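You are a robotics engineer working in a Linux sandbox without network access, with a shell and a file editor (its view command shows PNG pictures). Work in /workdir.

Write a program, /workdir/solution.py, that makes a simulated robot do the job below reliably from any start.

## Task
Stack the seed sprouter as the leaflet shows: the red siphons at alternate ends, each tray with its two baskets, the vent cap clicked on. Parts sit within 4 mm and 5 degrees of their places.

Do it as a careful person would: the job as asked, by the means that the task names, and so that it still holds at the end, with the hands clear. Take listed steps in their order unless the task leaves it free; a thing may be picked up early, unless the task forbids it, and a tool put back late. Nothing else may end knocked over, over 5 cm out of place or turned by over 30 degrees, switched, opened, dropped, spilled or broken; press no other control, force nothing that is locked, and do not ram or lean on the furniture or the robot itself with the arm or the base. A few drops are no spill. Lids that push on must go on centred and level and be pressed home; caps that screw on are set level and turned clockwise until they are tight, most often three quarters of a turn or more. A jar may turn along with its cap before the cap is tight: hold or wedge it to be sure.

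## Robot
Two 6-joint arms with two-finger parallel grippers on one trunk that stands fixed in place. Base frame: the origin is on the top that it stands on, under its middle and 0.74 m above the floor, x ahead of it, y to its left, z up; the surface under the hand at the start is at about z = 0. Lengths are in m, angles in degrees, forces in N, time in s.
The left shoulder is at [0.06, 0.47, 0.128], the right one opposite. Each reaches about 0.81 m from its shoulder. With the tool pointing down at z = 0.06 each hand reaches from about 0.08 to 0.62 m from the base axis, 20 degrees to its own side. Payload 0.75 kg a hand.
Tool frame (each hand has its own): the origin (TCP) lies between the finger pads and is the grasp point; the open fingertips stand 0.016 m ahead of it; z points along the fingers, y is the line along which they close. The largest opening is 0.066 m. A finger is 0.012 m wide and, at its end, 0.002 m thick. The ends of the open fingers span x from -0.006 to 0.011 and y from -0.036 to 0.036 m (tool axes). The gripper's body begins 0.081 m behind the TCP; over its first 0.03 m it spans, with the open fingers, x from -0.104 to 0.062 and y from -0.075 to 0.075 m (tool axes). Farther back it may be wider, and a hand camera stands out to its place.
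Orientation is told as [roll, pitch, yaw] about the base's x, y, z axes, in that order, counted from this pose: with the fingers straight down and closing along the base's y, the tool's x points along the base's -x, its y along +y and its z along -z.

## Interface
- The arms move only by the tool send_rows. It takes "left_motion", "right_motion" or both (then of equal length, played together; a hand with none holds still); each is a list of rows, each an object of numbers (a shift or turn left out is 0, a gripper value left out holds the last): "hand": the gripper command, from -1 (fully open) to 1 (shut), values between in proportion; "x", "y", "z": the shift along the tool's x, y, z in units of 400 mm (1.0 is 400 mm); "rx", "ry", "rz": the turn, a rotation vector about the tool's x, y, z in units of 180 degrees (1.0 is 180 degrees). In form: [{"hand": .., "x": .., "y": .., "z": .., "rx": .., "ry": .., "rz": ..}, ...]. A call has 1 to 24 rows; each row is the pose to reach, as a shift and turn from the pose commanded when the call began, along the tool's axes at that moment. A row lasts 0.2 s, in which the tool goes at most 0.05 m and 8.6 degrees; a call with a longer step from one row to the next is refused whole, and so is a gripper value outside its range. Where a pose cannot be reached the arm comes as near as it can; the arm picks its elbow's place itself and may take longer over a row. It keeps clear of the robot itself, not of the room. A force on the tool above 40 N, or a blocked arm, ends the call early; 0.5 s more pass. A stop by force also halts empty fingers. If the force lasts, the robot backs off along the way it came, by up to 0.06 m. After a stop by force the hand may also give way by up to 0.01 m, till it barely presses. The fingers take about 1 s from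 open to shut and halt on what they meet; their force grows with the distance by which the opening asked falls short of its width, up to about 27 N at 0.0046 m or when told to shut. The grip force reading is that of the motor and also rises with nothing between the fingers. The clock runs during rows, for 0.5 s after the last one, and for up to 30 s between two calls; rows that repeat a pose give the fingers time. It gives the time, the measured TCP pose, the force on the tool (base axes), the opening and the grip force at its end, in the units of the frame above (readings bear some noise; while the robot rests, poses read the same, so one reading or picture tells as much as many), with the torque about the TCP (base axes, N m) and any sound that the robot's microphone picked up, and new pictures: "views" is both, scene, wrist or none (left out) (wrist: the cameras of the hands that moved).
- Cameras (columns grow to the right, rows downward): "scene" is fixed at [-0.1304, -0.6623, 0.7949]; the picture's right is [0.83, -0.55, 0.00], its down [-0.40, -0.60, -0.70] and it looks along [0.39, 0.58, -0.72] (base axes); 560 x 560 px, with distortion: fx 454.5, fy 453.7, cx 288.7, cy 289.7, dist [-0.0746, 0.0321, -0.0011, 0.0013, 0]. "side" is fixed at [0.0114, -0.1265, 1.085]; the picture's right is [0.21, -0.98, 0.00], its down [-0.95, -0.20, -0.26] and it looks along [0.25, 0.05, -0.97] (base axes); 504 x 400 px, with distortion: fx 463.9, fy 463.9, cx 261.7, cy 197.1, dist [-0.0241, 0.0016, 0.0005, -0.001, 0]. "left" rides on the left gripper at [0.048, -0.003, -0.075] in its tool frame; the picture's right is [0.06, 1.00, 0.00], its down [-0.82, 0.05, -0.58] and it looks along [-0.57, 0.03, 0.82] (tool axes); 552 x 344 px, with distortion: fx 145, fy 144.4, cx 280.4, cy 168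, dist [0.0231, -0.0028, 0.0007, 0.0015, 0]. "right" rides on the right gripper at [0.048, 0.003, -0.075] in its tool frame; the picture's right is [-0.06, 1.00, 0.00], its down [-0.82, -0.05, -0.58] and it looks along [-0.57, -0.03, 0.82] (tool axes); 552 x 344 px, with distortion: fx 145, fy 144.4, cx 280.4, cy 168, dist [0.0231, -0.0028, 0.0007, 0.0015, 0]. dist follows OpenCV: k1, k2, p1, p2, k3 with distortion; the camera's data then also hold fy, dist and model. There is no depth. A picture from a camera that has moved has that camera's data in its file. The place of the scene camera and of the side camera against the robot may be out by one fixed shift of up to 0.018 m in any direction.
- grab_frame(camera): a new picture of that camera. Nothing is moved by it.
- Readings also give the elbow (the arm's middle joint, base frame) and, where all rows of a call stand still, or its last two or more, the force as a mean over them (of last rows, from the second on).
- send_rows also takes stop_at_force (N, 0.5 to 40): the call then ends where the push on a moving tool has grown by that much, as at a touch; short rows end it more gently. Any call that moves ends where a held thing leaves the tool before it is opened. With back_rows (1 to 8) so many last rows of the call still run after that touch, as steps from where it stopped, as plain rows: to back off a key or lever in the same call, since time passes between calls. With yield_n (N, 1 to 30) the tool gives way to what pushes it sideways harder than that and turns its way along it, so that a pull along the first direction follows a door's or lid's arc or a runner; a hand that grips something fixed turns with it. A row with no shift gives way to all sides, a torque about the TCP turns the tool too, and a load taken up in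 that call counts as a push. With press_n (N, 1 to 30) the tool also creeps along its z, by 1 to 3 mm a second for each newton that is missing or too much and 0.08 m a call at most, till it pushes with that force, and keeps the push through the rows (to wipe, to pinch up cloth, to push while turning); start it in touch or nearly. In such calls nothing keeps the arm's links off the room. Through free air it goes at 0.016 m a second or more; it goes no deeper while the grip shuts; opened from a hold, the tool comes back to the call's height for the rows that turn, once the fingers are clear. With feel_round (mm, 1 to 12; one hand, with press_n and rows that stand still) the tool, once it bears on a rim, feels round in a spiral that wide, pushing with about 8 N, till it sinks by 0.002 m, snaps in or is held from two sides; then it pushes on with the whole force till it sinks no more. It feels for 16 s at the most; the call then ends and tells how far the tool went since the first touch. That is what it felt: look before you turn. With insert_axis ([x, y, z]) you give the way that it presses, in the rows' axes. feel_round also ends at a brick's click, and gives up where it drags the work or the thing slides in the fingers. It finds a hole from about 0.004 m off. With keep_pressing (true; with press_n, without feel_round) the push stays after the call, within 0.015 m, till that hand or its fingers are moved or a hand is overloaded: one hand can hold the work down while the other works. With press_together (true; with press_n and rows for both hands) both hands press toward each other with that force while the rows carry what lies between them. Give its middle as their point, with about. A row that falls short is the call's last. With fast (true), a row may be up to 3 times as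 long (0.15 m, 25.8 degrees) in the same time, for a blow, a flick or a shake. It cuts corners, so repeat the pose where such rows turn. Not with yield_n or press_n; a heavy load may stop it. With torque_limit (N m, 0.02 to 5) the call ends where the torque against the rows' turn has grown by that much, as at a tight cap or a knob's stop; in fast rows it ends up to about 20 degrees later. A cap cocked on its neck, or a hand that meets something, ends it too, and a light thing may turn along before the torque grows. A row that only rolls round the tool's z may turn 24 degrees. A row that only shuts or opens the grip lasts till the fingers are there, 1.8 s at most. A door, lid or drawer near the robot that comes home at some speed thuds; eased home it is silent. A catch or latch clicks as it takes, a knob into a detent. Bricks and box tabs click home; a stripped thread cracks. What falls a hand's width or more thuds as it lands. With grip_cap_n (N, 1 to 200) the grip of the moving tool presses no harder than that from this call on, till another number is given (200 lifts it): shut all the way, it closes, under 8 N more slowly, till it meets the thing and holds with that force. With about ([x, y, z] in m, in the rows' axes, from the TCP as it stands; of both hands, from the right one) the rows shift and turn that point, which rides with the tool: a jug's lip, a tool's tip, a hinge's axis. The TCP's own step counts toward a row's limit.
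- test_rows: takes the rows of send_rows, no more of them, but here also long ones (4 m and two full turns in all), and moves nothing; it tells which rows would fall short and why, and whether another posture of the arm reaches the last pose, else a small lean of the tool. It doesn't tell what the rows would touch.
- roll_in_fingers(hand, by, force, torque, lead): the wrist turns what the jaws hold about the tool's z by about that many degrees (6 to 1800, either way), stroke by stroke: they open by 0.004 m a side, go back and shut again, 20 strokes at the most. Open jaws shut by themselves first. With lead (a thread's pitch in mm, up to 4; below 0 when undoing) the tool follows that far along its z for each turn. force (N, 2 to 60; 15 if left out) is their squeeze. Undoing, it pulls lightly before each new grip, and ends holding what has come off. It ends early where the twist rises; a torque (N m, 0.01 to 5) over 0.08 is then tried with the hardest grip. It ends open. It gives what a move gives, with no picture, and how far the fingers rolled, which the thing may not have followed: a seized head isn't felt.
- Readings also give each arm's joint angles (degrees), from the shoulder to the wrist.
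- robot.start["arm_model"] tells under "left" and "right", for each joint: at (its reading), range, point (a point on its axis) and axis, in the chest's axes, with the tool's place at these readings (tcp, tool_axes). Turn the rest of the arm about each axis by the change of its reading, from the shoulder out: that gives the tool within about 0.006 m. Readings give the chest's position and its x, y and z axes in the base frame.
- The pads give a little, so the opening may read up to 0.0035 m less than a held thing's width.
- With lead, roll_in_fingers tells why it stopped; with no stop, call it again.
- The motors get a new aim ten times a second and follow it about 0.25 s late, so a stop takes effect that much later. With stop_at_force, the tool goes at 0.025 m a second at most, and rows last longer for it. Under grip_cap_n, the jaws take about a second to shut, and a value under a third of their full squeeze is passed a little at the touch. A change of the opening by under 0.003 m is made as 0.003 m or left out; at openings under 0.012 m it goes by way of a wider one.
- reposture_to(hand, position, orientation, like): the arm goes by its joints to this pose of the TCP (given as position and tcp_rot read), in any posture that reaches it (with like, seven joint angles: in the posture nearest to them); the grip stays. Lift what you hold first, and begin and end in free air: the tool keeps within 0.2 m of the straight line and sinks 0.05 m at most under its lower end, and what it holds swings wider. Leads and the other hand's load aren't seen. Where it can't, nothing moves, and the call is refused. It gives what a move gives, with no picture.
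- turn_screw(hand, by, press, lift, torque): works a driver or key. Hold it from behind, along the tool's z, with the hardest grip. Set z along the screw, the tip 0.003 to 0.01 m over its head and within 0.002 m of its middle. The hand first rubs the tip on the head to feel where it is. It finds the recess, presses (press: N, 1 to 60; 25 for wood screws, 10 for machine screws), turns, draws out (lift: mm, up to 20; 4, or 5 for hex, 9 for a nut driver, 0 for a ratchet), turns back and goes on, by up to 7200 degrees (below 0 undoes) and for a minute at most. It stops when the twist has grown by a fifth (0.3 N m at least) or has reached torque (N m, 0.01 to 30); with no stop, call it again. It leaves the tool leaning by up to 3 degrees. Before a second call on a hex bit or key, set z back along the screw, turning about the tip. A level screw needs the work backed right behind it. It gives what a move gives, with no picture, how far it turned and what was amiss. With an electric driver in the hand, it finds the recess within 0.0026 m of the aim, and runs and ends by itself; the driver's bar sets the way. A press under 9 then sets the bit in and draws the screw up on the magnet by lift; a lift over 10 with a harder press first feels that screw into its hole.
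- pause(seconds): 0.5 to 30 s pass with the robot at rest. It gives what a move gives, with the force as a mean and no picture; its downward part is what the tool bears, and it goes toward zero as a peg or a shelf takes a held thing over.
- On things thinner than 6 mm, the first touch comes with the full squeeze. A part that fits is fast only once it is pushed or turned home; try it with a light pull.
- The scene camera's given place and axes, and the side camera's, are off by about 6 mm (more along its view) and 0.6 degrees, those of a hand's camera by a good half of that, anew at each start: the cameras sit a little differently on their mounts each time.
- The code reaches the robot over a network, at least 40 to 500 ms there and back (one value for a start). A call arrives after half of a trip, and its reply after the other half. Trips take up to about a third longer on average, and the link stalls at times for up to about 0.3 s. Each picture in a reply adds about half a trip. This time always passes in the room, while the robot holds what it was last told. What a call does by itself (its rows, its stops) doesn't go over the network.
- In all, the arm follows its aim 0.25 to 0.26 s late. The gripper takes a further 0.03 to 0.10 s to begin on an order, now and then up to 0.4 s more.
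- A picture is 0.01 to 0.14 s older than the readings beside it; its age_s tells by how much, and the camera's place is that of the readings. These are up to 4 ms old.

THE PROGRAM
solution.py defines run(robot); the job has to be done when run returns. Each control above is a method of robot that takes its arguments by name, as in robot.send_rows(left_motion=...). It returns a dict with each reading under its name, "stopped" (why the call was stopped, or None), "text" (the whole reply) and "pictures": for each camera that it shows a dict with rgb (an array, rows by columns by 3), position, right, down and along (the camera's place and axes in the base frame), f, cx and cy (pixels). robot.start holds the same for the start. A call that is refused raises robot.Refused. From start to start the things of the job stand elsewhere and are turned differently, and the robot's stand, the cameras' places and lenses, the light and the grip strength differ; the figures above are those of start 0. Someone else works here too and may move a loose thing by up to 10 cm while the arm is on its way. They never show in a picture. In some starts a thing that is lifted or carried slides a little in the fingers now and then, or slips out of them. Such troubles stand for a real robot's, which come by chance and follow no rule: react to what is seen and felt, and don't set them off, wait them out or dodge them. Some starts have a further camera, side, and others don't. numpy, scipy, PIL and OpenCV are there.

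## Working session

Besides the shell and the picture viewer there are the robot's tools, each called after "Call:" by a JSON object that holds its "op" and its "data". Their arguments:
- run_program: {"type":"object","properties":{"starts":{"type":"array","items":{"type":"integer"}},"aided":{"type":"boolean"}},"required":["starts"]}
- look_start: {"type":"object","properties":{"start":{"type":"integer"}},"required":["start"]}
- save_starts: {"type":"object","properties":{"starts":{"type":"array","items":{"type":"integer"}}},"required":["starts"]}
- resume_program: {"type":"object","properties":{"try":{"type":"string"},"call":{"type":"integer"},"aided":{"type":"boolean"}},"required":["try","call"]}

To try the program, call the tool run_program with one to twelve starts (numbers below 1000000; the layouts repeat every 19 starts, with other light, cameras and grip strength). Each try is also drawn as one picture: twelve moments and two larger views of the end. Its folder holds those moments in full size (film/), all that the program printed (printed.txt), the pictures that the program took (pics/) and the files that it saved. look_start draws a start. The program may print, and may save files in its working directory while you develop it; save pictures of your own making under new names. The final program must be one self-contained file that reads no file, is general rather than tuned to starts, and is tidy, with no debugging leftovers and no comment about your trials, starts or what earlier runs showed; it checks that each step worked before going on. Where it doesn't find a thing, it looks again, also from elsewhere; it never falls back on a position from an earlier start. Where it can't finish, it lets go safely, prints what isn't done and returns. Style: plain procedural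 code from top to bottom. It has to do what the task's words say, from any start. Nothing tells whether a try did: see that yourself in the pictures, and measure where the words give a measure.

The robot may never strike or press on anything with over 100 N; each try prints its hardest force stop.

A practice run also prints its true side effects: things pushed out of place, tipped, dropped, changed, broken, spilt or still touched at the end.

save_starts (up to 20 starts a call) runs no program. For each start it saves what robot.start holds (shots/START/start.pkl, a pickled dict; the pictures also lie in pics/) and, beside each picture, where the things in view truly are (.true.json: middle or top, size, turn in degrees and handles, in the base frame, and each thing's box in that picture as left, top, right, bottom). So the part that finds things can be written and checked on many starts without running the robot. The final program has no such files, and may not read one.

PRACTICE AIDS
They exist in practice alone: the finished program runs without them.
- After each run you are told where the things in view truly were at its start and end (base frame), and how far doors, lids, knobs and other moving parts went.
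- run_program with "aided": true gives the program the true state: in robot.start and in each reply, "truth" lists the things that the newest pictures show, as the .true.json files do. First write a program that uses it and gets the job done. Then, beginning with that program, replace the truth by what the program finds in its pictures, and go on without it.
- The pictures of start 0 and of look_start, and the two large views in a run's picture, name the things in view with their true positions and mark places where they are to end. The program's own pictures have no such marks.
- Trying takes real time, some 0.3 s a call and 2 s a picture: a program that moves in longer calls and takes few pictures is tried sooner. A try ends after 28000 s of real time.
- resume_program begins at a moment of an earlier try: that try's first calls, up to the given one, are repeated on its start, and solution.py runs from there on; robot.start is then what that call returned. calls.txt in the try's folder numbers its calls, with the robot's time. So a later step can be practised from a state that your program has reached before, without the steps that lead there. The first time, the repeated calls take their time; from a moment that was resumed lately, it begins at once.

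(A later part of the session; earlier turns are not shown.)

```bash
cd /workdir; cat src/p5*.py src/p6*.py
```

```text
# ---------------------------------------------------------------- moving among the things

def block(xs, ys, zs, step=15):
    """Points on the faces of a box, from measures in mm."""
    axes = [np.linspace(low, high, 2 + int((high - low) / step)) for low, high in (xs, ys, zs)]
    grid = np.stack(np.meshgrid(*axes), -1).reshape(-1, 3)
    return grid[((grid == grid.min(0)) | (grid == grid.max(0))).any(1)] * MM


HAND = np.vstack([block((-32, 32), (-73, 73), (-113, -81)), block((34, 62), (-15, 15), (-110, -66)),
                  block((-108, -40), (-26, 26), (-155, -98)),
                  block((-40, 40), (-35, 35), (-230, -115), 30)])
FOCUS = pose(np.array([3, 0, 28]) * MM)


def finger_points(width):
    pieces = finger_pieces(width)
    slopes = [np.linspace(piece[:4], piece[4:8], 9).reshape(-1, 3) for piece in pieces[::3]]
    return np.vstack(pieces + slopes)


def load_points(thing, in_tool):
    corners = thing["body"]["corners"]
    return apply(in_tool, block(*np.c_[corners.min(0), corners.max(0)] / MM, 12))


def in_hand(arm):
    """The pose of the held thing in the tool's frame."""
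    return inv(tool_pose(arm)) @ world_pose(arm["held"])


def things_near(points, margin):
    """The standing things that may lie within margin of the points."""
    things = [thing for thing in THINGS if thing["hand"] is None]
    middles = np.array([thing["T"][:3, :3] @ thing["body"]["middle"] + thing["T"][:3, 3] for thing in things])
    beyond = np.maximum(np.maximum(points.min(0) - middles, middles - points.max(0)), 0)
    return [thing for thing, far in zip(things, norm(beyond, axis=1)) if far < thing["radius"] + margin]


def gap_to(thing, points):
    return distance(thing["body"], apply(inv(thing["T"]), points)).min()


def clearance(arm, q, points, near=()):
    """The least gap, up to 30 mm, between the things and the arm with these points of its fingers and load.

    The points may come close to the things in near, and dip into the first of them if it is a tray.
    """
    frames = chain(arm, q)
    body, points = apply(frames[-1], HAND), apply(frames[-1], points)
    forearm = np.linspace(frames[3][:3, 3], frames[5][:3, 3], 8)
    gaps = [30 * MM, body[:, 2].min(), points[:, 2].min() + 25 * MM * bool(near)]
    gaps += [gap_to(thing, forearm) - 40 * MM for thing in things_near(forearm, 70 * MM) if thing["kind"] != "turret"]
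    gaps += [gap_to(thing, body) for thing in things_near(body, 30 * MM)]
    gaps += [gap_to(thing, points) for thing in things_near(points, 30 * MM)
             if not any(thing is other for other in near)]
    if near and near[0]["kind"] == "tray":
        local = apply(inv(near[0]["T"]), points)
        within = (np.array([85, 43]) * MM - abs(local[:, :2])).min(1)
        gaps.append(np.maximum(local[:, 2] - 46 * MM, within).min() + 4 * MM)
    return min(gaps)


def within_reach(arm, T):
    """The pose, drawn in towards the shoulder if it is too far out for the elbow or the wrist."""
    inward = (arm["shoulder"] - T[:3, 3] + arm["lengths"][2] * T[:3, 2]) * (1, 1, 0)
    for _ in range(40):
        q = true_joints(arm, T, 1)
        if q[2] > 17 * DEG and q[4] < 119 * DEG:
            break
        T = pose(inward * 5 * MM / norm(inward)) @ T
    return T


def levelled(T, in_tool):
    """The tool pose T, turned about the held thing so that this stands upright."""
    held = T @ in_tool
    return upright(*held[:3, 3], yaw_of(held)) @ inv(in_tool)


def route(arm, start, goal, points, in_tool=None):
    """The lowest free way between two sets of joints, as a list of joints; None if there is none."""
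    count = 2 + rows_needed(arm, start, goal, 25 * MM, 10 * DEG)
    tools = [chain(arm, q)[-1] for q in np.linspace(start, goal, count)]
    if in_tool is not None:
        tools[1:-1] = [levelled(T, in_tool) for T in tools[1:-1]]
    ends = [(chain(arm, q)[-1][:3, 3], clearance(arm, q, points)) for q in (start, goal)]
    low = min(place[2] for place, _ in ends)
    for height in np.r_[0, np.arange(low + 0.02, 0.36, 0.02)]:
        rise, fall = ([raised(T, lift) for lift in np.arange(0.02, height - T[2, 3], 0.02)]
                      for T in (tools[0], tools[-1]))
        path = [start]
        for T in rise + [raised(T, max(height - T[2, 3], 0)) for T in tools] + fall[::-1]:
            q = joints_for(arm, within_reach(arm, T), 2)
            needed = min([25 * MM] + [gap - 3 * MM + 0.2 * norm(T[:3, 3] - place) for place, gap in ends])
            if q is None or abs(q - path[-1]).max() > 40 * DEG or clearance(arm, q, points) < needed:
                break
            path.append(q)
        else:
            return [q for q in path if min(abs(q - start).max(), abs(q - goal).max()) > 1.5 * DEG] + [goal]
    return None


def detour(arm, start, goal, points, in_tool):
    """A way round: by a pose beside one of its ends, or else by the arm's place of rest."""
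    ends = [chain(arm, q)[-1] for q in (goal, start)]
    shifts = [pose((far * np.cos(a), far * np.sin(a), far / 2))
              for far in (0.06, 0.12) for a in np.array([1, 2, 0, -1, 3, -2]) * arm["side"] * np.pi / 4]
    for via in [joints_for(arm, shift @ T) for shift in shifts for T in ends] + [rest_joints(arm)]:
        if via is not None and clearance(arm, via, points) > 20 * MM:
            there = route(arm, start, via, points, in_tool)
            onward = there and route(arm, via, goal, points, in_tool)
            if onward:
                return there + onward
    return None


def rest_joints(arm):
    return joints_for(arm, hand_at(0.22, arm["side"] * 0.43, 0.24, -arm["side"] * 20 * DEG))


def hand_at(x, y, z, yaw, pitch=0.0):
    T = upright(x, y, z, yaw) @ pose(turn=-Y * pitch)
    T[:3, :3] = T[:3, :3] @ DOWN
    return T


def travel(robot, arm, goal):
    """Takes the arm to the joints goal, over whatever is in the way. The other arm makes room."""
    for other in ARMS.values():
        if other is not arm and not other["resting"]:
            rest(robot, other)
    arm["resting"] = False
    move_freely(robot, arm, goal)


def rest(robot, arm):
    move_freely(robot, arm, rest_joints(arm))
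    arm["resting"] = True


def carried_points(arm):
    """Points of the fingers and of what they hold, in the tool's frame."""
    load = [load_points(arm["held"], in_hand(arm))] if arm["held"] else []
    return np.vstack([finger_points(arm["width"])] + load)


def way_to(arm, goal):
    points, in_tool = carried_points(arm), in_hand(arm) if arm["held"] else None
    return route(arm, arm["q"], goal, points, in_tool) or detour(arm, arm["q"], goal, points, in_tool)


def move_freely(robot, arm, goal):
    if not arm["synced"]:
        reposture(robot, arm, arm["q"])
    path = way_to(arm, goal)
    if path is None:
        raise Trouble(f"the {arm['name']} arm has no free way")
    follow(robot, arm, path)


def miss(arm, q, T):
    """How far the point ahead of the fingers is from where T has it, as a twist in base axes."""
    now, goal = chain(arm, q)[-1] @ FOCUS, T @ FOCUS
    return np.r_[goal[:3, 3] - now[:3, 3], twist(goal @ inv(now))[3:]]


def closest_joints(arm, q, T, free):
    """Brings the tool as near to T as the free joints can; a little tilt is cheap."""
    weights = 1 / np.array([0.15 * MM, 0.15 * MM, 1 * MM, 1 * DEG, 1 * DEG, 0.2 * DEG])
    q = q.copy()
    for _ in range(3):
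        frames = chain(arm, q)
        point = (frames[-1] @ FOCUS)[:3, 3]
        axes = np.array([frame[:3, :3] @ axis for frame, axis in zip(frames[1:], AXES)])
        levers = point - np.array([frame[:3, 3] for frame in frames[1:7]])
        jacobian = np.c_[np.cross(axes, levers), axes].T[:, free]
        q[free] += np.linalg.lstsq(jacobian * weights[:, None], miss(arm, q, T) * weights, rcond=None)[0]
    return q


JERK = np.array([0.15, 0.25, 0.35, 0.11, 0.13, 0.25]) * DEG
BACK = np.array([0, 0, 0, 0.7, 0.9, 0.7]) * DEG


def settle(robot, arm, T, slack=1.0):
    """Brings the tool exactly to T. The joints move in small jerks, so this takes a few tries."""
    for attempt in range(12):
        free = abs(closest_joints(arm, arm["q"], T, np.ones(6, bool)) - arm["q"]) > JERK * slack
        free[3:] = True
        change = closest_joints(arm, arm["q"], T, free) - arm["q"]
        change *= abs(change) > JERK * slack * (1 + 0.05 * attempt)
        if not change.any():
            return
        run_up = np.sign(change) * np.maximum(BACK - abs(change), 0)
        follow(robot, arm, [arm["q"] - run_up] * bool(run_up.any()) + [arm["q"] + change], 10 * MM)


def glide(robot, arm, T, step=10 * MM, learn=True):
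    """Moves the tool straight to T. Joints that would hardly move are left as they are."""
    start = tool_pose(arm)
    shift, turn = twist(inv(start) @ T).reshape(2, 3)
    free = abs(reach(arm, within_reach(arm, T)) - arm["q"]) > JERK
    free[3:] = True
    path = [arm["q"]]
    for s in np.linspace(0, 1, 2 + int(norm(shift) / step))[1:]:
        path.append(closest_joints(arm, path[-1], within_reach(arm, start @ pose(shift * s, turn * s)), free))
    follow(robot, arm, path[1:], step * 1.1, learn)


def swung(arm, T, lift):
    """The pose from which the shoulder alone brings the tool down by lift to T."""
    q = reach(arm, T)
    q[1] -= lift / norm((T @ FOCUS)[:2, 3] - arm["shoulder"][:2])
    return chain(arm, q)[-1]


def dip(robot, arm, T):
    """Lowers the tool to the height of T by the shoulder alone, so that it cannot stray."""
    q = arm["q"].copy()
    q[1] -= miss(arm, q, T)[2] / norm((T @ FOCUS)[:2, 3] - arm["shoulder"][:2])
    follow(robot, arm, [q], 3 * MM, learn=False)


def press_home(robot, arm):
    """Pushes down by the shoulder, harder and harder until a catch snaps, and eases off again."""
    light = arm["order"]
    while not arm["snapped"] and arm["push"] < 24 and arm["order"][1] < light[1] + 7 * DEG:
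        send(robot, arm, [arm["order"] + np.eye(6)[1] * 0.6 * DEG] * 2)
    send(robot, arm, list(np.linspace(arm["order"], light, 5)))


# ---------------------------------------------------------------- choosing a grip

# The leaflet's steps: each sort of part, and its seat on the uppermost tier of the stack.
STEPS = [step for level, colour in enumerate(("green", "orange", "purple")) for step in (
    ("tray", upright(0, 0, 41 * MM, np.pi) if level else upright(0, 0, 47 * MM)),
    (colour + " basket", upright(-56.5 * MM, 0, 9 * MM)),
    (colour + " basket", upright(6.5 * MM, 0, 9 * MM)),
    ("siphon", upright(STUB[0], 0, 9 * MM)))]
STEPS += [("lid", upright(0, 0, 41 * MM)), ("vent cap", upright(0, 0, 10 * MM))]
TIERS = ("dish", "tray", "lid")
TABLE = dict(kind="table", T=np.eye(4))

# For each kind: the point that the pads take (the divider of a tray, the tab of a basket, the
# knob of the lid) in mm, the turns that leave the thing the same in degrees, and its grips.
# A grip is the hand's turn on the thing, the thickness held, the opening to come with, a cost.
GRIPS = {
    "tray": ((-25, 0, 23), (0,), [(90, 5.5, 28, 0), (-90, 5.5, 28, 0)]),
    "basket": ((0, 0, 23), (0, 180), [(90, 7, 26, 0), (0, 21, 38, 4)]),
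    "siphon": ((0, 0, 18), range(0, 360, 15), [(0, 19, 34, 0)]),
    "lid": ((0, 0, 19), (0, 180), [(turn, 22, 44, 0) for turn in range(0, 180, 30)]),
    "cap": ((0, 0, 13), range(0, 360, 15), [(0, 32, 50, 0)]),
}
PAD = pose(np.array([3, 0, 8]) * MM)
HOVER = 60 * MM


def stacked():
    return [thing for thing in THINGS if thing["placed"]]


def tiers():
    return sorted((thing for thing in stacked() if thing["kind"] in TIERS), key=lambda thing: thing["T"][2, 3])


def loose(sort):
    return [thing for thing in of_sort(sort) if not thing["placed"]]


def hover(arm, T):
    return within_reach(arm, raised(T, HOVER))


def is_inside(thing, base):
    return base["kind"] == "tray" and thing["kind"] not in TIERS


def depth_of(thing, base):
    """How far the fingers have to go straight down to a thing that is on base."""
    return 45 * MM if is_inside(thing, base) else 22 * MM


def stance_cost(arm, T, points, near, depth):
    """What speaks against the tool going straight down by depth to T; inf if it cannot."""
    cost = 0
    for tool in (raised(T, depth), T, hover(arm, T)):
        q = joints_for(arm, tool, 1)
        if q is None or room_in_joints(q) < 5 * DEG:
            return np.inf
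        gap = clearance(arm, q, points, near)
        if gap < 5 * MM:
            return np.inf
        cost = max(cost, (max(25 * MM - gap, 0) / (10 * MM)) ** 2
                   + (max(25 * DEG - room_in_joints(q), 0) / (15 * DEG)) ** 2)
    return cost


def best_turn(arm, thing, T, base, grip, opening):
    """The cost and the turn of the best way to stand at a thing that is at T, on base."""
    near = [dict(thing, T=T), thing] if base is TABLE else [base, thing] + stacked()
    fingers, depth = finger_points(opening), depth_of(thing, base)
    best = (np.inf, 0)
    for turn in GRIPS[thing["kind"]][1]:
        if best[0] > 0:
            tool = T @ upright(0, 0, 0, turn * DEG) @ grip
            best = min(best, (stance_cost(arm, tool, fingers, near, depth), turn * DEG))
    return best


def best_plan(thing, start, base, seat, limit=np.inf):
    """The best way to take a thing from start to its seat on base, if one costs less than limit."""
    point, _, grips = GRIPS[thing["kind"]]
    origin = thing["base"] if start is thing["T"] else TABLE
    plan = None
    for pitch in np.array([0, 8, -8, 16, -16, 24, -24, 32, -32, 40, -40, 48, -48]) * DEG:
        for spin, thickness, opening, grip_cost in grips:
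            grip = hand_at(*np.array(point) * MM, spin * DEG, pitch) @ inv(PAD)
            for arm in ARMS.values():
                key = (arm["name"], spin, pitch)
                cost = grip_cost + (pitch / (16 * DEG)) ** 2
                cost += sum(4 * (key[0] == old[0]) + 4 * (key == old) for old in thing["tried"])
                if cost >= limit:
                    continue
                pick_cost, a = best_turn(arm, thing, start, origin, grip, opening * MM)
                if cost + pick_cost >= limit:
                    continue
                place_cost, b = best_turn(arm, thing, base["T"] @ seat, base, grip, opening * MM)
                if cost + pick_cost + place_cost < limit:
                    limit = cost + pick_cost + place_cost
                    plan = dict(arm=arm, thing=thing, grip=upright(0, 0, 0, a) @ grip, base=base,
                                seat=seat @ upright(0, 0, 0, b - a), thickness=thickness * MM,
                                opening=opening * MM, cost=limit, key=key, nudge=thing["aim"])
    return plan


def free_spots(thing):
    """Upright poses on the mat with room around them, the handiest first."""
    here = world_pose(thing)
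    points = load_points(thing, np.eye(4))
    grid = np.mgrid[0.1:0.47:0.03, -0.42:0.43:0.03].reshape(2, -1).T
    way = norm(grid - here[:2, 3], axis=1) + 2 * np.maximum(0.25 - norm(grid - tiers()[0]["T"][:2, 3], axis=1), 0)
    for x, y in grid[np.argsort(way)]:
        for turn in (0,) if thing["kind"] in ROUND else (0, 45, -45, 90):
            spot = upright(x, y, 0, yaw_of(here) + turn * DEG)
            if all(distance(other["body"], apply(inv(other["T"]) @ spot, points)).min() > 18 * MM
                   for other in THINGS if other is not thing and other["hand"] is None):
                yield spot


def grown_stack(step):
    """The tiers that will have been added to the stack when this step's turn comes."""
    tower = tiers()
    for sort, seat in [(sort, seat) for sort, seat in STEPS[:step] if sort in TIERS][len(tower) - 1:]:
        tower.append(dict(new_thing(sort, tower[-1]["T"] @ seat), placed=True))
    return tower[len(tiers()):]


def plan_step(thing, start, step, limit=np.inf):
    """The best way from start to the seat of a step, with the stack as high as it will be by then."""
    added = grown_stack(step)
    THINGS.extend(added)
    plan = best_plan(thing, start, tiers()[-1], STEPS[step][1], limit)
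    for tier in added:
        forget(tier)
    return plan


def plan_relay(thing, step, limit):
    """The best way to a free spot from which a thing can be stacked, if both cost less than limit."""
    least = 0
    if thing["base"] is TABLE:
        least = cost_of(best_plan(thing, thing["T"], TABLE, thing["T"], limit)) / 2
    best = None
    for count, spot in enumerate(free_spots(thing)):
        if limit < least + 2 + count / 8:
            break
        onward = plan_step(thing, spot, step, limit - least)
        plan = onward and best_plan(thing, thing["T"], TABLE, spot, limit - onward["cost"])
        if plan:
            best, limit = plan, plan["cost"] + onward["cost"]
    return best


def cost_of(plan):
    return plan["cost"] if plan else 35


def choose(thing, step):
    """The plan for a thing: straight to its seat, or to a handier spot if that is much easier."""
    plan = plan_step(thing, thing["T"], step)
    if cost_of(plan) > 10:
        plan = plan_relay(thing, step, cost_of(plan) - 4) or plan
    return plan


def assign(sort, first):
    """Pairs the steps from first on that need a sort of part with the parts that suit them best."""
    steps = [step for step in range(first, len(STEPS)) if STEPS[step][0] == sort][:len(loose(sort))]
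    if len(loose(sort)) < 2:
        return list(zip(steps, loose(sort)))
    costs = [[cost_of(plan_step(thing, thing["T"], step)) for thing in loose(sort)] for step in steps]
    return [(steps[i], loose(sort)[j]) for i, j in zip(*linear_sum_assignment(costs))]
```

```bash
cd /workdir; cat src/p7*.py src/p4*.py
```

```text
# ---------------------------------------------------------------- looking around

# Places of the left hand from which the table is surveyed: x, y, z, yaw and pitch.
SURVEY = [(0.33, 0.30, 0.21, 0, 25), (0.33, 0.10, 0.21, 15, 25), (0.34, 0.10, 0.20, 0, -5),
          (0.30, 0.12, 0.17, -40, 5), (0.27, 0.16, 0.17, -90, 5), (0.14, 0.17, 0.21, -130, 0),
          (0.17, 0.20, 0.23, -60, -10), (0.15, 0.20, 0.23, 0, 0), (0.26, 0.20, 0.19, 70, 0)]
LAST_SEEN = {}


def take_view(robot, arm):
    """A picture from the hand at rest, together with the arm's readings of that moment."""
    reply = robot.send_rows(**{arm["name"] + "_motion": [dict(z=0.0)]}, views="wrist")
    take_readings(arm, reply)
    return make_view(arm, reply["pictures"][arm["name"]])


def survey(robot):
    """Maps the table from both hands, which also calibrates the arms."""
    views = []
    for arm in ARMS.values():
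        reposture(robot, arm, rest_joints(arm))
    for arm in ARMS.values():
        for x, y, z, yaw, pitch in SURVEY:
            T = hand_at(x, arm["side"] * y, z, arm["side"] * yaw * DEG, pitch * DEG)
            follow(robot, arm, [reach(arm, T)])
            views.append(take_view(robot, arm))
        follow(robot, arm, [rest_joints(arm)])
        arm["resting"] = True
    study(views, [sort for sort in SORTS if SORTS[sort][2] not in COLOURLESS])
    find_leaflet(views)
    FILTER["cov"] *= 2
    study(views, list(SORTS))
    THINGS.extend([new_thing("foot", np.eye(4)), new_thing("pole", np.eye(4))])
    THINGS.extend(new_thing("turret", upright(*arm["shoulder"][:2])) for arm in ARMS.values())


def is_holding(arm):
    return -4 * MM < arm["width"] - arm["plan"]["thickness"] < 2 * MM


def look(robot, arm, touched=False):
    """Takes a picture and brings the filter up to date with it."""
    view = take_view(robot, arm)
    if arm["held"]:
        if not is_holding(arm):
            raise Trouble(f"the {arm['held']['sort']} has slipped")
        allow_for_slide(view, arm["held"], touched)
    track(view)
    return view


def allow_for_slide(view, held, touched):
    """Lets the filter move the held thing between the pads if the picture shows that it has slid.

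    In free air it mostly sinks straight down; any other slide, which glare can feign, must show plainly.
    """
    loosen_node(held, spread(0.1, 0.1, 0.1, 0.1))
    steady = FILTER["cov"].copy()
    for firm in fit_outlines(view, [held])[0]:
        for sink, slide, swing, gain in ((5, 0.4, 1, 0.03), (0, 3, 5, 0.07 if touched else 0.2)):
            loosen_node(held, spread(0, sink, 0, 0))
            loosen_grip(view["arm"], slide, swing)
            slid = fit_outlines(view, [held])[0][0]
            if (slid["support"] > SEEN and on_edge(slid).mean() > on_edge(firm).mean() + gain
                    and (not sink or slid["shift"][2] < -2 * MM)):
                return
            FILTER["cov"] = steady.copy()


def loosen_grip(arm, slide, swing):
    """The held thing may have slid along the pads and swung between them, by so many mm and degrees."""
    at_pads = adjoint(inv(in_hand(arm)) @ PAD)
    play = np.r_[np.array([0.6, 0.1, 1]) * slide * MM, np.array([0.15, 1, 0.15]) * swing * DEG]
    loosen_node(arm["held"], at_pads @ np.diag(play ** 2) @ at_pads.T)


def in_sight(thing):
    return bool(thing["fit"]) and thing["fit"]["support"] > SEEN


def is_gone(thing):
    return bool(thing["fit"]) and thing["fit"]["support"] < 0.4


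def lose(thing):
    LAST_SEEN[thing["sort"]] = world_pose(thing)[:3, 3] * (1, 1, 0)
    forget(thing)


def loosen_stack(across, yaw, lowest=0):
    """A tier may have slid with all that is on it, by so many mm and degrees."""
    tier = tiers()[lowest]["T"]
    motion = np.zeros((len(FILTER["cov"]), 6))
    for thing in stacked():
        if thing["T"][2, 3] >= tier[2, 3]:
            motion[thing["at"]] = adjoint(inv(thing["T"]) @ tier)
    FILTER["cov"] += motion @ spread(across, 0, 0, yaw) @ motion.T


def lookouts(place):
    """Arms and joints from which a place on the table can be seen."""
    for turn in (0, 60, -60):
        for arm in sorted(ARMS.values(), key=lambda arm: norm(place - arm["shoulder"])):
            bearing = np.arctan2(*(place - arm["shoulder"])[1::-1]) + turn * DEG
            for height in (0.12, 0.18, 0.24):
                T = within_reach(arm, upright(*place, bearing) @ hand_at(-0.08, 0, height, 0, 12 * DEG))
                q = joints_for(arm, T)
                if (q is not None and norm(T[:2, 3] - place[:2]) < 0.25
                        and clearance(arm, q, carried_points(arm)) > 25 * MM):
                    yield arm, q
                    break


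def look_from_front(robot, arm, tier):
    """Looks steeply down on a tier and the near side of the stack. Tells whether the arm gets there."""
    top = apply(tier["T"], Z * tier["shape"][0]["corners"][:, 2].max())
    set_grip(robot, arm, OPEN)
    for back, height, pitch in ((0.11, 0.14, 20), (0.11, 0.12, 24), (0.11, 0.11, 26), (0.14, 0.12, 26)):
        camera = (hand_at(0, 0, 0, 0, pitch * DEG) @ arm["mount"])[:3, 3]
        for aside in np.array([0, 0.02, 0.04]) * arm["side"]:
            hand = hand_at(-back - camera[0], aside, height - camera[2], 0, pitch * DEG)
            q = joints_for(arm, upright(*top, -arm["side"] * 10 * DEG) @ hand)
            if (q is not None and room_in_joints(q) > 8 * DEG
                    and clearance(arm, q, carried_points(arm)) > 15 * MM and way_to(arm, q)):
                travel(robot, arm, q)
                look(robot, arm)
                return True
    return False


def nearer_first():
    return sorted(ARMS.values(), key=lambda arm: arm["resting"])


def search(robot, sort, count):
    """Looks from more places until so many loose parts of a sort are known."""
    known = [thing["T"][:3, 3] for thing in loose(sort)] + [0.3 * X]
    near = LAST_SEEN.get(sort, known[0])
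    places = np.mgrid[0.1:0.62:0.17, -0.4:0.41:0.2, 0:1].reshape(3, -1).T
    for k, place in enumerate([near] + sorted(places, key=lambda place: norm(place - near))):
        for _, (arm, q) in zip(range(1 if k else 4), lookouts(place)):
            if len(loose(sort)) >= count:
                return
            if way_to(arm, q):
                travel(robot, arm, q)
                view = look(robot, arm)
                if discover(view, sort):
                    track(view)


# ---------------------------------------------------------------- finding things

def new_thing(kind, T, sort=None, channel=None):
    body = BODIES[kind]
    return dict(kind=kind, sort=sort, channel=channel, T=T, hand=None, shape=SHAPES.get(kind),
                body=body, radius=norm(body["corners"] - body["middle"], axis=1).max(),
                seen=0, missed=0, stub_votes=0.0, placed=False, base=TABLE, inside=None,
                tried=[], aim=np.zeros(3))


def forget(thing):
    THINGS[:] = [other for other in THINGS if other is not thing]


def on_plane(view, image, xs, ys, z):
    """The image as it lies on a level plane, and where it is in free view."""
    grid = np.stack(np.meshgrid(xs, ys, [z], indexing="ij"), -1)[:, :, 0]
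    points = apply(inv(camera_frames(view)[-1]), grid)
    uv = pixels(view, points)
    free = (sample(view["free"], uv, cv2.BORDER_CONSTANT) > 0.99) & (points[..., 2] > 0.02)
    return sample(image, uv), free


def edge_maps(view, channel, xs, ys, z, slack):
    """For 24 directions, how well an edge that faces that way shows near each cell of a plane."""
    image, free = on_plane(view, view["channels"][channel], xs, ys, z)
    gx, gy = cv2.Sobel(image, -1, 0, 1, scale=1 / 8), cv2.Sobel(image, -1, 1, 0, scale=1 / 8)
    size = np.sqrt(gx * gx + gy * gy + 3.0 ** 2)
    maps = []
    for a in np.arange(24) * np.pi / 12:
        facing = np.maximum(-(gx * np.float32(np.cos(a)) + gy * np.float32(np.sin(a))) / size, 0)
        near = cv2.dilate(facing * facing * facing * free, np.ones((slack, slack)))
        maps.append(np.where(free, near, np.float32(np.nan)))
    return np.array(maps)


def candidates(view, sort):
    """The most likely poses of a sort of part that stands on the mat."""
    kind, _, channel, _ = SORTS[sort]
    rings = np.array(OUTLINES[kind]) * MM
    if kind in ROUND:
        facing, along, yaws = np.arange(12) * np.pi / 6, 0, [0.0]
    else:
        facing, along = np.repeat(np.arange(4) * np.pi / 2, 6), np.tile(np.linspace(-0.75, 0.75, 6), 4)
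        yaws = np.arange(0, 180, 6) * DEG
    unit = np.array([np.cos(facing) - along * np.sin(facing), np.sin(facing) + along * np.cos(facing)])
    cell, cells, border = 2.5 * MM, 170, 48
    eye = camera_frames(view)[-1][:3, 3]
    xs, ys = (eye[k] + np.arange(-cells, cells + 1) * cell for k in (0, 1))
    maps = [edge_maps(view, channel, xs, ys, z, 5 if length > 0.1 else 3) for length, _, z in rings]
    inside, free = on_plane(view, view["channels"][channel], xs, ys, rings[0, 2] / 2)
    likely = cv2.dilate(inside * free, np.ones((7, 7))) > (100 if channel in COLOURLESS else 10)
    stride = 1 if kind in ROUND else 2
    i, j = np.array(np.nonzero(likely[border:-border:stride, border:-border:stride])) * stride + border
    found = []
    for yaw in yaws:
        angle, edges, outward = facing + yaw, [], []
        for (length, width, z), edge_map in zip(rings, maps):
            offsets = upright(0, 0, 0, yaw)[:2, :2] @ (unit * [[length], [width]]) / 2 / cell
            I, J = np.round(offsets)[:, None].astype(int) + np.array([i, j])[:, :, None]
            edges.append(edge_map[np.round(angle * 12 / np.pi).astype(int) % 24, I, J])
            outward.append(((I - cells) * np.cos(angle) + (J - cells) * np.sin(angle)) / (eye[2] - z))
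        edge = np.where(outward[0] > outward[1], *edges)
        score = np.nan_to_num(edge, nan=0.25).mean(1) * (np.isnan(edge).mean(1) < 0.45)
        found += [(score[k], xs[i[k]], ys[j[k]], yaw) for k in np.nonzero(score > 0.4)[0]]
    best = []
    for _, x, y, yaw in sorted(found, reverse=True):
        if len(best) < 6 and all(np.hypot(x - T[0, 3], y - T[1, 3]) > 15 * MM for T in best):
            best.append(upright(x, y, 0, yaw))
    return best


def tint(view, T, points):
    uv = pixels(view, apply(T, points))
    colours = sample(view["rgb"], uv[sample(view["free"], uv, cv2.BORDER_CONSTANT) > 0.99])
    if len(colours) < 6:
        return np.full(2, np.nan)
    r, g, b = np.median(colours, axis=0)
    return np.array([r - g, (r + g) / 2 - b]) * 3 / (r + g + b + 1)


def looks_right(view, thing, T):
    """Whether the colours in and around the outline at T are those of the part on the mat."""
    points, _, normal = silhouette(thing["shape"], inv(T)[:3, 3], thing["radius"] / 8)
    middle = thing["shape"][0]["middle"]
    within = tint(view, T, middle + (points - middle) * (0.92 if thing["kind"] == "basket" else 0.6))
    own = SORTS[thing["sort"]][3]
    return (norm(within - own) < 0.15 + 0.5 * norm(own)
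            and norm(tint(view, T, points + normal * 8 * MM)) < 0.3)


def overlap(a, b):
    """Whether the middle of one thing stands within the other."""
    for outer, inner in ((a, b), (b, a)):
        point = apply(inv(world_pose(outer)) @ world_pose(inner), inner["body"]["middle"])
        if distance(outer["body"], point) < 4 * MM:
            return True
    return False


def discover(view, sort):
    """Gives the parts of a sort that the view shows and that are not yet known."""
    kind, _, channel, _ = SORTS[sort]
    found = []
    for T in candidates(view, sort):
        thing = new_thing(kind, T, sort, channel)
        thing["doubt"] = spread(3, 0.05, 0.02, 3)
        if any(overlap(thing, other) for other in THINGS):
            continue
        for fit in fit_outlines(view, [thing])[0]:
            relative = fit["T"] @ pose(fit["shift"][:3], fit["shift"][3:6])
            if fit["support"] > 0.68 and fit["share"] > 0.55 and looks_right(view, thing, relative):
                add_node(thing, T, spread(100, 0.05, 0.02, 60))
                jacobian = predict(view, thing)[1][[0, 1, 5]]
                narrow_filter(jacobian, np.diag([4 * MM, 4 * MM, 4 * DEG]) ** 2)
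                THINGS.append(thing)
                found.append(thing)
    return found


def turn_about(thing):
    half_turn = upright(0, 0, 0, np.pi)
    thing["T"] = thing["T"] @ half_turn
    FILTER["cov"][thing["at"]] = adjoint(half_turn) @ FILTER["cov"][thing["at"]]
    FILTER["cov"][:, thing["at"]] = FILTER["cov"][:, thing["at"]] @ adjoint(half_turn).T


def vote_on_stub(view, tray):
    """Turns a tray about if the black hole of its stub shows at the other end."""
    T = predict(view, tray)[0]
    holes = np.mgrid[-3:3.1, -3:3.1, 0:1].reshape(3, -1).T * MM
    for end in (1, -1):
        centres = holes + STUB * (end, 1, 1)
        uv = pixels(view, apply(T, centres[:, None] + np.vstack([0 * X, disc(9, 0)])))
        if sample(view["free"], uv, cv2.BORDER_CONSTANT).min() > 0.99:
            pale = sample(view["channels"]["pale"], uv)
            dark = (1 - pale[:, 0] / np.percentile(pale[:, 1:], 30, axis=1)).max()
            tray["stub_votes"] += end * (min(dark, 0.3) - 0.08)
    if tray["stub_votes"] < 0:
        tray["stub_votes"] *= -1
        turn_about(tray)


def track(view):
    """Refines everything that is near, and counts what was and what was not seen."""
    near = [thing for thing in THINGS if thing["shape"] and thing["hand"] in (None, view["arm"])
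            and norm(predict(view, thing)[0][:3, 3]) < 0.45]
    for thing in THINGS:
        thing["fit"] = None
    for fit in observe(view, near):
        thing = fit["thing"]
        thing["fit"] = fit
        if fit["support"] > SEEN:
            thing["seen"] += 1
            if thing["kind"] == "tray" and thing["hand"] is None and not thing["placed"]:
                vote_on_stub(view, thing)
        elif fit["support"] < 0.35 and fit["share"] > 0.5:
            thing["missed"] += 1


def of_sort(sort):
    return [thing for thing in THINGS if thing["sort"] == sort]


def merit(thing):
    """How much speaks for a thing being there."""
    return thing["seen"] - 2 * thing["missed"]


def study(views, sorts):
    """Goes through the views, finds the parts of these sorts, and keeps the best of each."""
    for thing in THINGS:
        thing.update(seen=0, missed=0, stub_votes=0.0)
    for view in views:
        open_view(view)
        track(view)
        wanted = [sort for sort in sorts if sum(merit(thing) > 2 for thing in of_sort(sort)) < SORTS[sort][1]]
        if sum((discover(view, sort) for sort in wanted), []):
            track(view)
        for thing in list(THINGS):
            if thing["missed"] > thing["seen"]:
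                forget(thing)
    for sort in sorts:
        for rank, thing in enumerate(sorted(of_sort(sort), key=merit, reverse=True)):
            if rank >= SORTS[sort][1] or merit(thing) < 1:
                forget(thing)


def find_leaflet(views):
    """The leaflet's foot is a straight edge with the mat in front of it, and it has two ends."""
    cell = 5 * MM
    xs, ys = np.arange(0.3, 0.75, cell), np.arange(-0.7, 0.7, cell)
    total, weight = np.zeros((2, len(xs), len(ys)), np.float32)
    for view in views:
        pale, free = on_plane(view, view["channels"]["pale"], xs, ys, 0.0)
        behind, before = np.roll(pale, -1, 0), np.roll(pale, 1, 0)
        free &= np.roll(free, -1, 0) & np.roll(free, 1, 0)
        total += free * np.clip(np.log((behind + 1) / (before + 1)) / 0.4, 0, 1)
        weight += free
    edge = total / (weight + 0.5)
    best = (0, 0, 0, 0)
    for slant in np.arange(-20, 21) * DEG:
        kernel = np.zeros((41, 121), np.float32)
        for s in range(-56, 57):
            kernel[20 - round(s * np.sin(slant)), 60 + round(s * np.cos(slant))] += 1 if abs(s) <= 42 else -1
        score = cv2.filter2D(edge, -1, kernel / 85, borderType=cv2.BORDER_CONSTANT)
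        i, j = np.unravel_index(score.argmax(), score.shape)
        best = max(best, (score[i, j], xs[i], ys[j], slant))
    score, x, y, slant = best
    if score > 0.3:
        T = upright(x, y, 0, slant - np.pi / 2) @ pose(Y * 96.5 * MM)
        THINGS.append(new_thing("leaflet", T, channel="pale"))
    return score
```

```bash
cd /workdir; cat src/p3*.py; cat devlib.py dev1.py dev6.py
```

```text
# ---------------------------------------------------------------- pictures

SEEN = 0.6
FAINTEST = 2.0


def camera_pose(picture):
    T = pose(picture["position"])
    axes = np.array([picture["right"], picture["down"], picture["along"]]).T
    T[:3, :3] = Rotation.from_matrix(axes).as_matrix()
    return T


def pixels(view, points):
    """Projects points given in the camera's frame."""
    lens = view["lens"]
    depth = np.maximum(points[..., 2], 1e-4)
    x, y = np.clip(points[..., 0] / depth, -3, 3), np.clip(points[..., 1] / depth, -3, 3)
    k1, k2, p1, p2, k3 = lens["dist"]
    r2 = np.minimum(x * x + y * y, 7)
    gain = 1 + r2 * (k1 + r2 * (k2 + r2 * k3))
    u = lens["f"] * (x * gain + 2 * p1 * x * y + p2 * (r2 + 2 * x * x)) + lens["cx"]
    v = lens["fy"] * (y * gain + p1 * (r2 + 2 * y * y) + 2 * p2 * x * y) + lens["cy"]
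    return np.stack([u, v], -1).astype(np.float32)


def sample(image, uv, border=cv2.BORDER_REPLICATE):
    if len(uv) == 0:
        return np.zeros(uv.shape[:-1] + image.shape[2:], np.float32)
    if uv.ndim == 2:
        return sample(image, uv[None], border)[0]
    return cv2.remap(image, uv.astype(np.float32), None, cv2.INTER_LINEAR, borderMode=border)


def camera_frames(view):
    """The frames at which the nodes of the arm's errors act; the last one is the camera."""
    arm = view["arm"]
    frames = chain(arm, view["q"])
    mount = frames[7] @ arm["mount"] @ arm["errors"][7]["T"]
    return frames[:7] + [mount, mount @ arm["errors"][8]["T"]]


def make_view(arm, picture):
    """Prepares a picture: its colours are balanced so that the mat is grey."""
    view = dict(arm=arm, lens=picture, width=arm["width"], q=arm["q"])
    open_view(view)
    rgb = cv2.GaussianBlur(picture["rgb"].astype(np.float32), (0, 0), 0.6)
    ground = np.mgrid[-0.1:0.7:0.01, -0.55:0.55:0.01, 0:1].reshape(3, -1).T
    uv = pixels(view, apply(inv(camera_frames(view)[-1]), ground))
    seen = sample(rgb, uv[sample(view["free"], uv, cv2.BORDER_CONSTANT) > 0.99])
    if arm["held"] is None and len(seen) > 100:
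        arm["mat"] = np.median(seen[seen.sum(1) <= np.percentile(seen.sum(1), 60)], axis=0) + 1
    mat = arm["mat"]
    view["rgb"] = rgb * (mat.mean() / mat)
    view["mat"] = mat.mean()
    view["channels"] = {name: view["rgb"] @ np.float32(mix) for name, mix in CHANNELS.items()}
    light = view["channels"]["pale"] + np.float32(view["mat"])
    for name, channel in view["channels"].items():
        channel *= 80 / view["mat"] if name in COLOURLESS else 160 / light
    return view


def open_view(view):
    """Gives the view an error of its own in the filter, and masks the fingers."""
    arm = view["arm"]
    reset_node(arm["errors"][8], np.eye(4), spread(0.3, 0.3, 0.12, 0.12))
    to_camera = inv(arm["mount"] @ arm["errors"][7]["T"])
    free = np.zeros(view["lens"]["rgb"].shape[:2], np.float32)
    free[2:-2, 2:-2] = 1
    for piece in finger_pieces(view["width"]):
        points = apply(to_camera, piece)
        points = np.vstack([points + d * MM for d in (X, -X, Y, -Y)])
        cv2.fillConvexPoly(free, cv2.convexHull(pixels(view, points).astype(np.int32)), 0)
    view["free"] = cv2.erode(free, np.ones((3, 3)))


def world_pose(thing):
    """A held thing's pose is kept in the frame of its hand's camera."""
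    arm = thing["hand"]
    if arm is None:
        return thing["T"]
    return tool_pose(arm) @ arm["mount"] @ arm["errors"][7]["T"] @ thing["T"]


def predict(view, thing):
    """The thing's pose in the camera's frame, and how the filter's nodes move it."""
    jacobian = np.zeros((6, len(FILTER["cov"])))
    if "at" in thing:
        jacobian[:, thing["at"]] = np.eye(6)
    if thing["hand"] is view["arm"]:
        return thing["T"], jacobian
    frames = camera_frames(view)
    to_thing = inv(world_pose(thing))
    for node, frame in zip(view["arm"]["errors"], frames):
        jacobian[:, node["at"]] = -adjoint(to_thing @ frame)
    return inv(to_thing @ frames[-1]), jacobian


def neighbours(view, thing):
    """The other things near the line of sight, with their poses in the camera's frame."""
    to_camera = inv(camera_frames(view)[-1])
    poses = [(other, other["T"] if other["hand"] is view["arm"] else to_camera @ world_pose(other))
             for other in THINGS if other is not thing and other is not thing["inside"]]
    middle = apply(predict(view, thing)[0], thing["body"]["middle"])
    near = []
    for other, T in poses:
        centre = apply(T, other["body"]["middle"])
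        apart = np.arccos(np.clip(centre @ middle / norm(centre) / norm(middle), -1, 1))
        if apart < 0.1 + 1.3 * (other["radius"] / norm(centre) + thing["radius"] / norm(middle)):
            near.append((other, T))
    return near


def visible_outline(view, thing, T, others):
    """The free part of a thing's outline: pixels, outward normals, and their motion per twist."""
    step = 2 * max(norm(T[:3, 3]), 0.08) / view["lens"]["f"]
    step = min(step, thing["radius"] / 6)
    points, tangent, normal = silhouette(thing["shape"], inv(T)[:3, 3], step)
    total = len(points)
    uv = pixels(view, apply(T, points))
    keep = (sample(view["free"], uv, cv2.BORDER_CONSTANT) > 0.99) & (apply(T, points)[:, 2] > 0.02)
    for other, U in others:
        confusing = other["channel"] and thing["channel"] in ("pale", other["channel"])
        for out in (0, 1.2 * step):
            probe = apply(inv(U) @ T, points + normal * out)
            keep &= entry(other["body"], inv(U)[:3, 3], probe) >= (np.inf if confusing else 1)
    points, tangent, normal, uv = points[keep], tangent[keep], normal[keep], uv[keep]
    motion = np.stack([pixels(view, apply(T, points + d * MM)) - pixels(view, apply(T, points - d * MM))
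                       for d in (X, Y, Z)], -1) / (2 * MM)
    along = np.einsum("nij,nj->ni", motion, tangent)
    across = np.c_[along[:, 1], -along[:, 0]] / (norm(along, axis=1)[:, None] + 1e-9)
    across *= np.sign(np.einsum("ni,nij,nj->n", across, motion, normal))[:, None]
    push = np.einsum("ni,nij->nj", across, motion)
    return uv, across, np.c_[push, np.cross(points, push)], len(uv) / max(total, 1)


def nearest_edges(view, channel, uv, across, reach):
    """Along each normal, the offset and the strength of the best edge that is brighter inside."""
    s = np.arange(-2 * reach.max(initial=1) - 1, 2 * reach.max(initial=1) + 1.01, 0.25)
    line = uv[:, None] + s[:, None] * across[:, None]
    profile = sample(view["channels"][channel], line)
    free = sample(view["free"], line, cv2.BORDER_CONSTANT)[:, 2:-2] > 0.5
    slope, s = (profile[:, :-4] - profile[:, 4:]) * free, s[2:-2]
    left, middle, right = slope[:, :-2], slope[:, 1:-1], slope[:, 2:]
    peak = (middle >= left) & (middle > right) & (middle > 0) & free[:, :-2] & free[:, 2:]
    worth = np.sqrt(middle * peak) * np.exp(-0.5 * (s[1:-1] / reach[:, None]) ** 2)
    i, k = np.arange(len(uv)), worth.argmax(1)
    a, b, c = left[i, k], middle[i, k], right[i, k]
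    return s[1:-1][k] + 0.125 * np.clip((a - c) / (a - 2 * b + c - 1e-9), -1, 1), b * peak[i, k]


def fit_outlines(view, things):
    """Fits the things' outlines to the picture together, within what the filter allows.

    Gives a record for each thing that is in view, and the prior covariance of their twists.
    """
    fits = []
    for thing in things:
        T, jacobian = predict(view, thing)
        fit = dict(thing=thing, T=T, jacobian=jacobian, others=neighbours(view, thing))
        if len(visible_outline(view, thing, T, fit["others"])[0]) >= 12:
            fits.append(fit)
    if not fits:
        return [], None
    # Each fit has seven unknowns: the twist, and how far the edges are shifted outward by blur.
    jacobian = np.vstack([np.pad(fit["jacobian"], ((0, 1), (0, 0))) for fit in fits])
    prior = jacobian @ FILTER["cov"] @ jacobian.T
    for k, fit in enumerate(fits):
        fit["rows"] = slice(7 * k, 7 * k + 7)
        prior[fit["rows"], fit["rows"]] += model_error(fit["thing"], fit["T"])
    stiffness, x = inv(prior), np.zeros(len(prior))
    for limit in (12, 7, 4.5, 3, 2, 1.3, 1, 1):
        for fit in fits:
            match_edges(view, fit, x[fit["rows"]], prior[fit["rows"], fit["rows"]], limit)
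        for narrowing in (1, 0.5, 0.3, 0.3):
            information, pull = stiffness.copy(), np.zeros(len(x))
            for fit in fits:
                J, rows = fit["motion"], fit["rows"]
                miss = (J @ x[rows] - fit["goal"]) / np.maximum(0.35, narrowing * fit["reach"])
                weight = fit["clear"] / (1 + miss ** 2) / (0.3 ** 2 * max(1, len(J) / 40))
                fit["information"], fit["pull"] = (J.T * weight) @ J, (J.T * weight) @ fit["goal"]
                information[rows, rows] += fit["information"]
                pull[rows] = fit["pull"]
            x = np.linalg.solve(information, pull)
    for fit in fits:
        fit["shift"] = x[fit["rows"]]
        fit["support"] = support(fit)
    return fits, prior


def model_error(thing, T):
    """How far one fit may be off for reasons that all its edges share."""
    far = norm(T[:3, 3])
    cov = np.pad(spread(0.05 + 0.5 * far, 0.05 + 0.5 * far, 0.1 + 2 * far, 0.1 + 0.5 * far), (0, 1))
    cov[:3, :3] += np.outer(inv(T)[:3, 3], inv(T)[:3, 3]) * 0.004 ** 2
    cov[6, 6] = 0.3 ** 2
    if "at" not in thing:
        cov[:6, :6] += thing["doubt"]
    return cov


def match_edges(view, fit, shift, prior, limit):
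    thing = fit["thing"]
    T = fit["T"] @ pose(shift[:3], shift[3:6])
    uv, across, motion, fit["share"] = visible_outline(view, thing, T, fit["others"])
    motion = np.c_[motion, np.ones(len(uv))]
    reach = np.clip(1.5 * np.sqrt(np.einsum("ni,ij,nj->n", motion, prior, motion)), 1, limit)
    offset, strength = nearest_edges(view, thing["channel"], uv, across, reach)
    fit.update(motion=motion, reach=reach, goal=offset + motion[:, :6] @ shift[:6],
               clear=strength > FAINTEST, strength=strength)


def on_edge(fit, slack=0.0):
    """Which points of the outline have an edge within 0.9 pixels, or within slack on the thing."""
    limit = np.maximum(0.9, slack * norm(fit["motion"][:, :3], axis=1))
    return fit["clear"] & (abs(fit["motion"] @ fit["shift"] - fit["goal"]) < limit)


def support(fit):
    """The share of the outline that lies on an edge, in the direction where it is least."""
    if len(fit["goal"]) < 12 or abs(fit["shift"][6]) > 1.6:
        return 0.0
    good = on_edge(fit, 0.9 * MM)
    level = fit["motion"][:, [0, 1, 5]] / [1, 1, fit["thing"]["radius"]]
    floor = np.eye(3) * 0.02 * (level ** 2).sum()
    ratio = np.linalg.solve(level.T @ level + floor, level[good].T @ level[good] + floor * good.mean())
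    return np.linalg.eigvals(ratio).real.min()


def observe(view, things):
    """Refines the filter with those outlines that are seen where expected. Gives all fits."""
    fits, prior = fit_outlines(view, things)
    taken = [fit for fit in fits if fit["support"] > SEEN]
    if taken:
        rows = np.concatenate([np.r_[fit["rows"]] for fit in taken])
        prior = prior[np.ix_(rows, rows)]
        posterior = inv(inv(prior) + block_diag(*(fit["information"] for fit in taken)))
        jacobian = np.vstack([np.pad(fit["jacobian"], ((0, 1), (0, 0))) for fit in taken])
        shift = posterior @ np.concatenate([fit["pull"] for fit in taken])
        update_filter(jacobian, prior, shift, posterior)
    return fits




# ======== development only ========
import builtins, pickle, time
LOG = []
def dprint(*a):
    with open('dbg.txt', 'a') as f: builtins.print(*a, file=f)
np.set_printoptions(precision=2, suppress=True, linewidth=220)
class Rec:
    def __init__(s, robot):
        s._r = robot; s.start = robot.start; s.Refused = robot.Refused; s.n = 0; s.t = 0; s.truth = {}; s.last = robot.start
        LOG.append(('start', {}, robot.start))
    def __getattr__(s, name):
        def call(**kw):
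            r = getattr(s._r, name)(**kw); s.n += 1; s.t = r.get('t', s.t); s.last = r
            LOG.append((name, kw, r))
            if r.get('stopped') or r.get('heard') or 'out of reach' in r['text']: dprint('   !! call', s.n, name, [l for l in r['text'].split('\n') if not l.startswith(('left_','right_','chest','t:','left j','right j'))])
            return r
        return call
def save_log():
    pickle.dump(LOG, open('log.pkl', 'wb'))

import traceback
ROB=[None]
NAMES={'sprouter dish':'dish','sprouter tray':'tray','sprouter lid':'lid','green seed basket':'green basket','orange seed basket':'orange basket','purple seed basket':'purple basket','siphon cap':'siphon','vent cap':'vent cap','sprouter leaflet':'leaflet'}
def f6(t): return '[%5.1f %5.1f %5.1f |%5.1f %5.1f %5.1f]'%tuple(np.r_[t[:3]*1e3,t[3:]/DEG])
def wrapf(name,after=None,before=None):
    f=globals()[name]
    def w(*a,**k):
        if before: before(*a,**k)
        r=f(*a,**k)
        if after: after(r,*a,**k)
        return r
    globals()[name]=w
def print(*a):
    dprint('PRINT',ROB[0].n,*a); builtins.print(*a)
CUR={}; REC=[]
def rel():
    return 'rel'+f6(twist(misfit(CUR['place']))) if 'place' in CUR else ''
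def sup(t): return '-' if not t or not t.get('fit') else '%.2f/%.2f'%(t['fit']['support'],t['fit']['share'])
def trt(th):
    T=world_pose(th); c=[t for t in ROB[0].last.get('truth',[]) if NAMES.get(t['name'])==th['sort']]
    return min(c,key=lambda t:norm(np.array(t['centre'])-apply(T,th['body']['middle']))) if c else None
def tr(th):
    t=trt(th)
    return 'TRUE %s yaw %s tilt %s z %s'%(t['centre'][:2],t['yaw'],t['tilt'],t['foot_top_z']) if t else ''
def overlay(view,sc=2):
    im=cv2.resize(view['lens']['rgb'][...,::-1],None,fx=sc,fy=sc,interpolation=cv2.INTER_CUBIC)
    for t in THINGS:
        if not t['shape'] or t['hand'] not in (None,view['arm']): continue
        T=predict(view,t)[0]
        if T[2,3]<0.02 or norm(T[:3,3])>0.45: continue
        uv=visible_outline(view,t,T,neighbours(view,t))[0]
        for u in uv:
            x,y=np.round((u+0.5)*sc-0.5).astype(int); im[y,x]=(255,0,0) if t['hand'] else (0,255,255) if t['channel']!='pale' else (0,0,255)
        if len(uv) and t.get('fit'): cv2.putText(im,'%.2f'%t['fit']['support'],tuple((uv.mean(0)*sc).astype(int).tolist()),0,0.4,(255,0,255))
    cv2.putText(im,str(ROB[0].n),(5,15),0,0.5,(0,255,0))
    return im[:280*sc]
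def b_look(robot,arm,**k): CUR['held0']=arm['held']['T'].copy() if arm['held'] else None; CUR['slid']=False
def a_look(r,robot,arm,**k):
    cv2.imwrite('ov_%03d.jpg'%robot.n,overlay(r),[cv2.IMWRITE_JPEG_QUALITY,92])
    th=CUR.get('thing')
    if CUR.get('straight'):
        tt={round(t['foot_top_z'][0]*1e3):np.array(t['centre'][:2]) for t in ROB[0].last.get('truth',[]) if t['name'] in ('sprouter dish','sprouter tray','sprouter lid')}
        dprint('   side',robot.n,arm['name'],'sup',[sup(t) for t in tiers()],'est',[((t['T'][:2,3]-tiers()[0]['T'][:2,3])*1e3).round(1).tolist() for t in tiers()[1:]],'true',[((tt[k]-tt[0])*1e3).round().tolist() for k in sorted(tt) if k] if 0 in tt else '',tt.get(0,np.zeros(1))*1e3); return
    if th is None: dprint('   look',robot.n); return
    base=CUR['place']['base'] if 'place' in CUR else None
    dprint('   look',robot.n,'thing',sup(th),'base',sup(base),rel(),('SLID' if CUR['slid'] else 'd')+f6(twist(inv(CUR['held0'])@arm['held']['T'])) if arm['held'] else '',tr(th))
    REC.append(dict(n=robot.n,sort=th['sort'],held=bool(arm['held']),sup=th['fit'] and th['fit']['support'],bsup=base and base.get('fit') and base['fit']['support'],rel=twist(misfit(CUR['place'])) if base else None,true=trt(th),btrue=trt(base) if base and base is not TABLE else None,slid=CUR['slid'],T=world_pose(th),B=base and base['T'],seat=base and CUR['place']['seat']))
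wrapf('look',a_look,b_look)
def a_slide(r,view,held,*a): CUR['slid']=np.trace(FILTER['cov'][held['at'],held['at']][:3,:3])>(3.2*MM)**2
wrapf('allow_for_slide',a_slide)
def b_pick(robot,plan):
    CUR.clear(); CUR.update(thing=plan['thing'],plan=plan); dprint('PICK',plan['thing']['sort'],plan['thing']['T'][:3,3].round(3).tolist(),plan['arm']['name'],plan['key'][1],round(plan['key'][2]/DEG),'cost %.1f'%plan['cost'],'call',robot.n,'t',robot.t)
wrapf('pick',None,b_pick)
def b_place(robot,plan): CUR['place']=plan; dprint('  PLACE on',plan['base']['kind'],'call',robot.n)
wrapf('place',lambda r,robot,plan:dprint('  DONE',plan['thing']['sort'],plan['thing']['placed']),b_place)
wrapf('lower',None,lambda robot,plan,m:dprint('  LOWER nudge',plan['nudge']*1e3))
def b_settle(robot,arm,T,*a): CUR['n']=robot.n; CUR['m']=miss(arm,arm['q'],T)
wrapf('settle',lambda r,robot,arm,T,*a:robot.n>CUR['n'] and dprint('   settle',robot.n-CUR['n'],f6(CUR['m']),'->',f6(miss(arm,arm['q'],T))),b_settle)
wrapf('dip',lambda r,robot,arm,T,*a,**k:dprint('   dip',robot.n,rel(),'lag %.1f'%(-miss(arm,arm['q'],T)[2]*1e3),'F',robot.last.get(arm['name']+'_force')))
wrapf('glide',lambda r,robot,arm,T,*a,**k:k.get('learn') is False and dprint('   step',robot.n,rel(),'lag %.1f'%(-miss(arm,arm['q'],T)[2]*1e3),'F',robot.last.get(arm['name']+'_force')))
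wrapf('press_home',lambda r,robot,arm:dprint('   pressed',robot.n,arm['snapped'],rel(),[(x[2].get(arm['name']+'_force'),x[2].get('heard')) for x in LOG[CUR['n']:]]),lambda robot,arm:CUR.update(n=robot.n))
wrapf('set_grip',lambda r,robot,arm,w:w==0 and dprint('   grip %.1f'%(arm['width']*1e3)))
wrapf('survey',lambda r,robot:dprint('SURVEY',[(t['sort'] or t['kind'],t['seen'],t['missed']) for t in THINGS]))
wrapf('discover',lambda r,view,sort,*a:r and ROB[0].n>42 and dprint('   FOUND',sort,[t['T'][:3,3].round(3).tolist() for t in r]))
wrapf('detour',lambda r,*a:dprint('   detour',r and len(r)))
wrapf('lean_of_stack',lambda r,robot:dprint('LEAN',r*1e3,'call',robot.n),lambda robot:(CUR.clear(),CUR.update(straight=1)))
wrapf('look_from_front',lambda r,robot,arm,t:CUR.get('straight') or dprint('   front',arm['name'],r))
wrapf('nudge_lid',None,lambda robot,s:dprint('NUDGE',s*1e3,'call',robot.n))
_run=run
def run(robot):
    robot=ROB[0]=Rec(robot)
    try: _run(robot)
    except Exception: dprint('CRASH',traceback.format_exc())
    dprint('END t',robot.t,'calls',robot.n,'cpu',time.process_time())
    save_log(); pickle.dump(REC,open('rec.pkl','wb'))

# experiment: the first thing of each kind is let fall at the top of its lift, to try the recovery
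FORCED=set()
_rise=rise
def rise(robot, arm):
    _rise(robot, arm)
    th=arm['held']
    if th and th['base'] is TABLE and (th['kind'] not in FORCED):
        FORCED.add(th['kind']); dprint('  LET FALL',th['sort'],robot.n)
        set_grip(robot, arm, arm['plan']['thickness']+4*MM); set_grip(robot, arm, 0)
```

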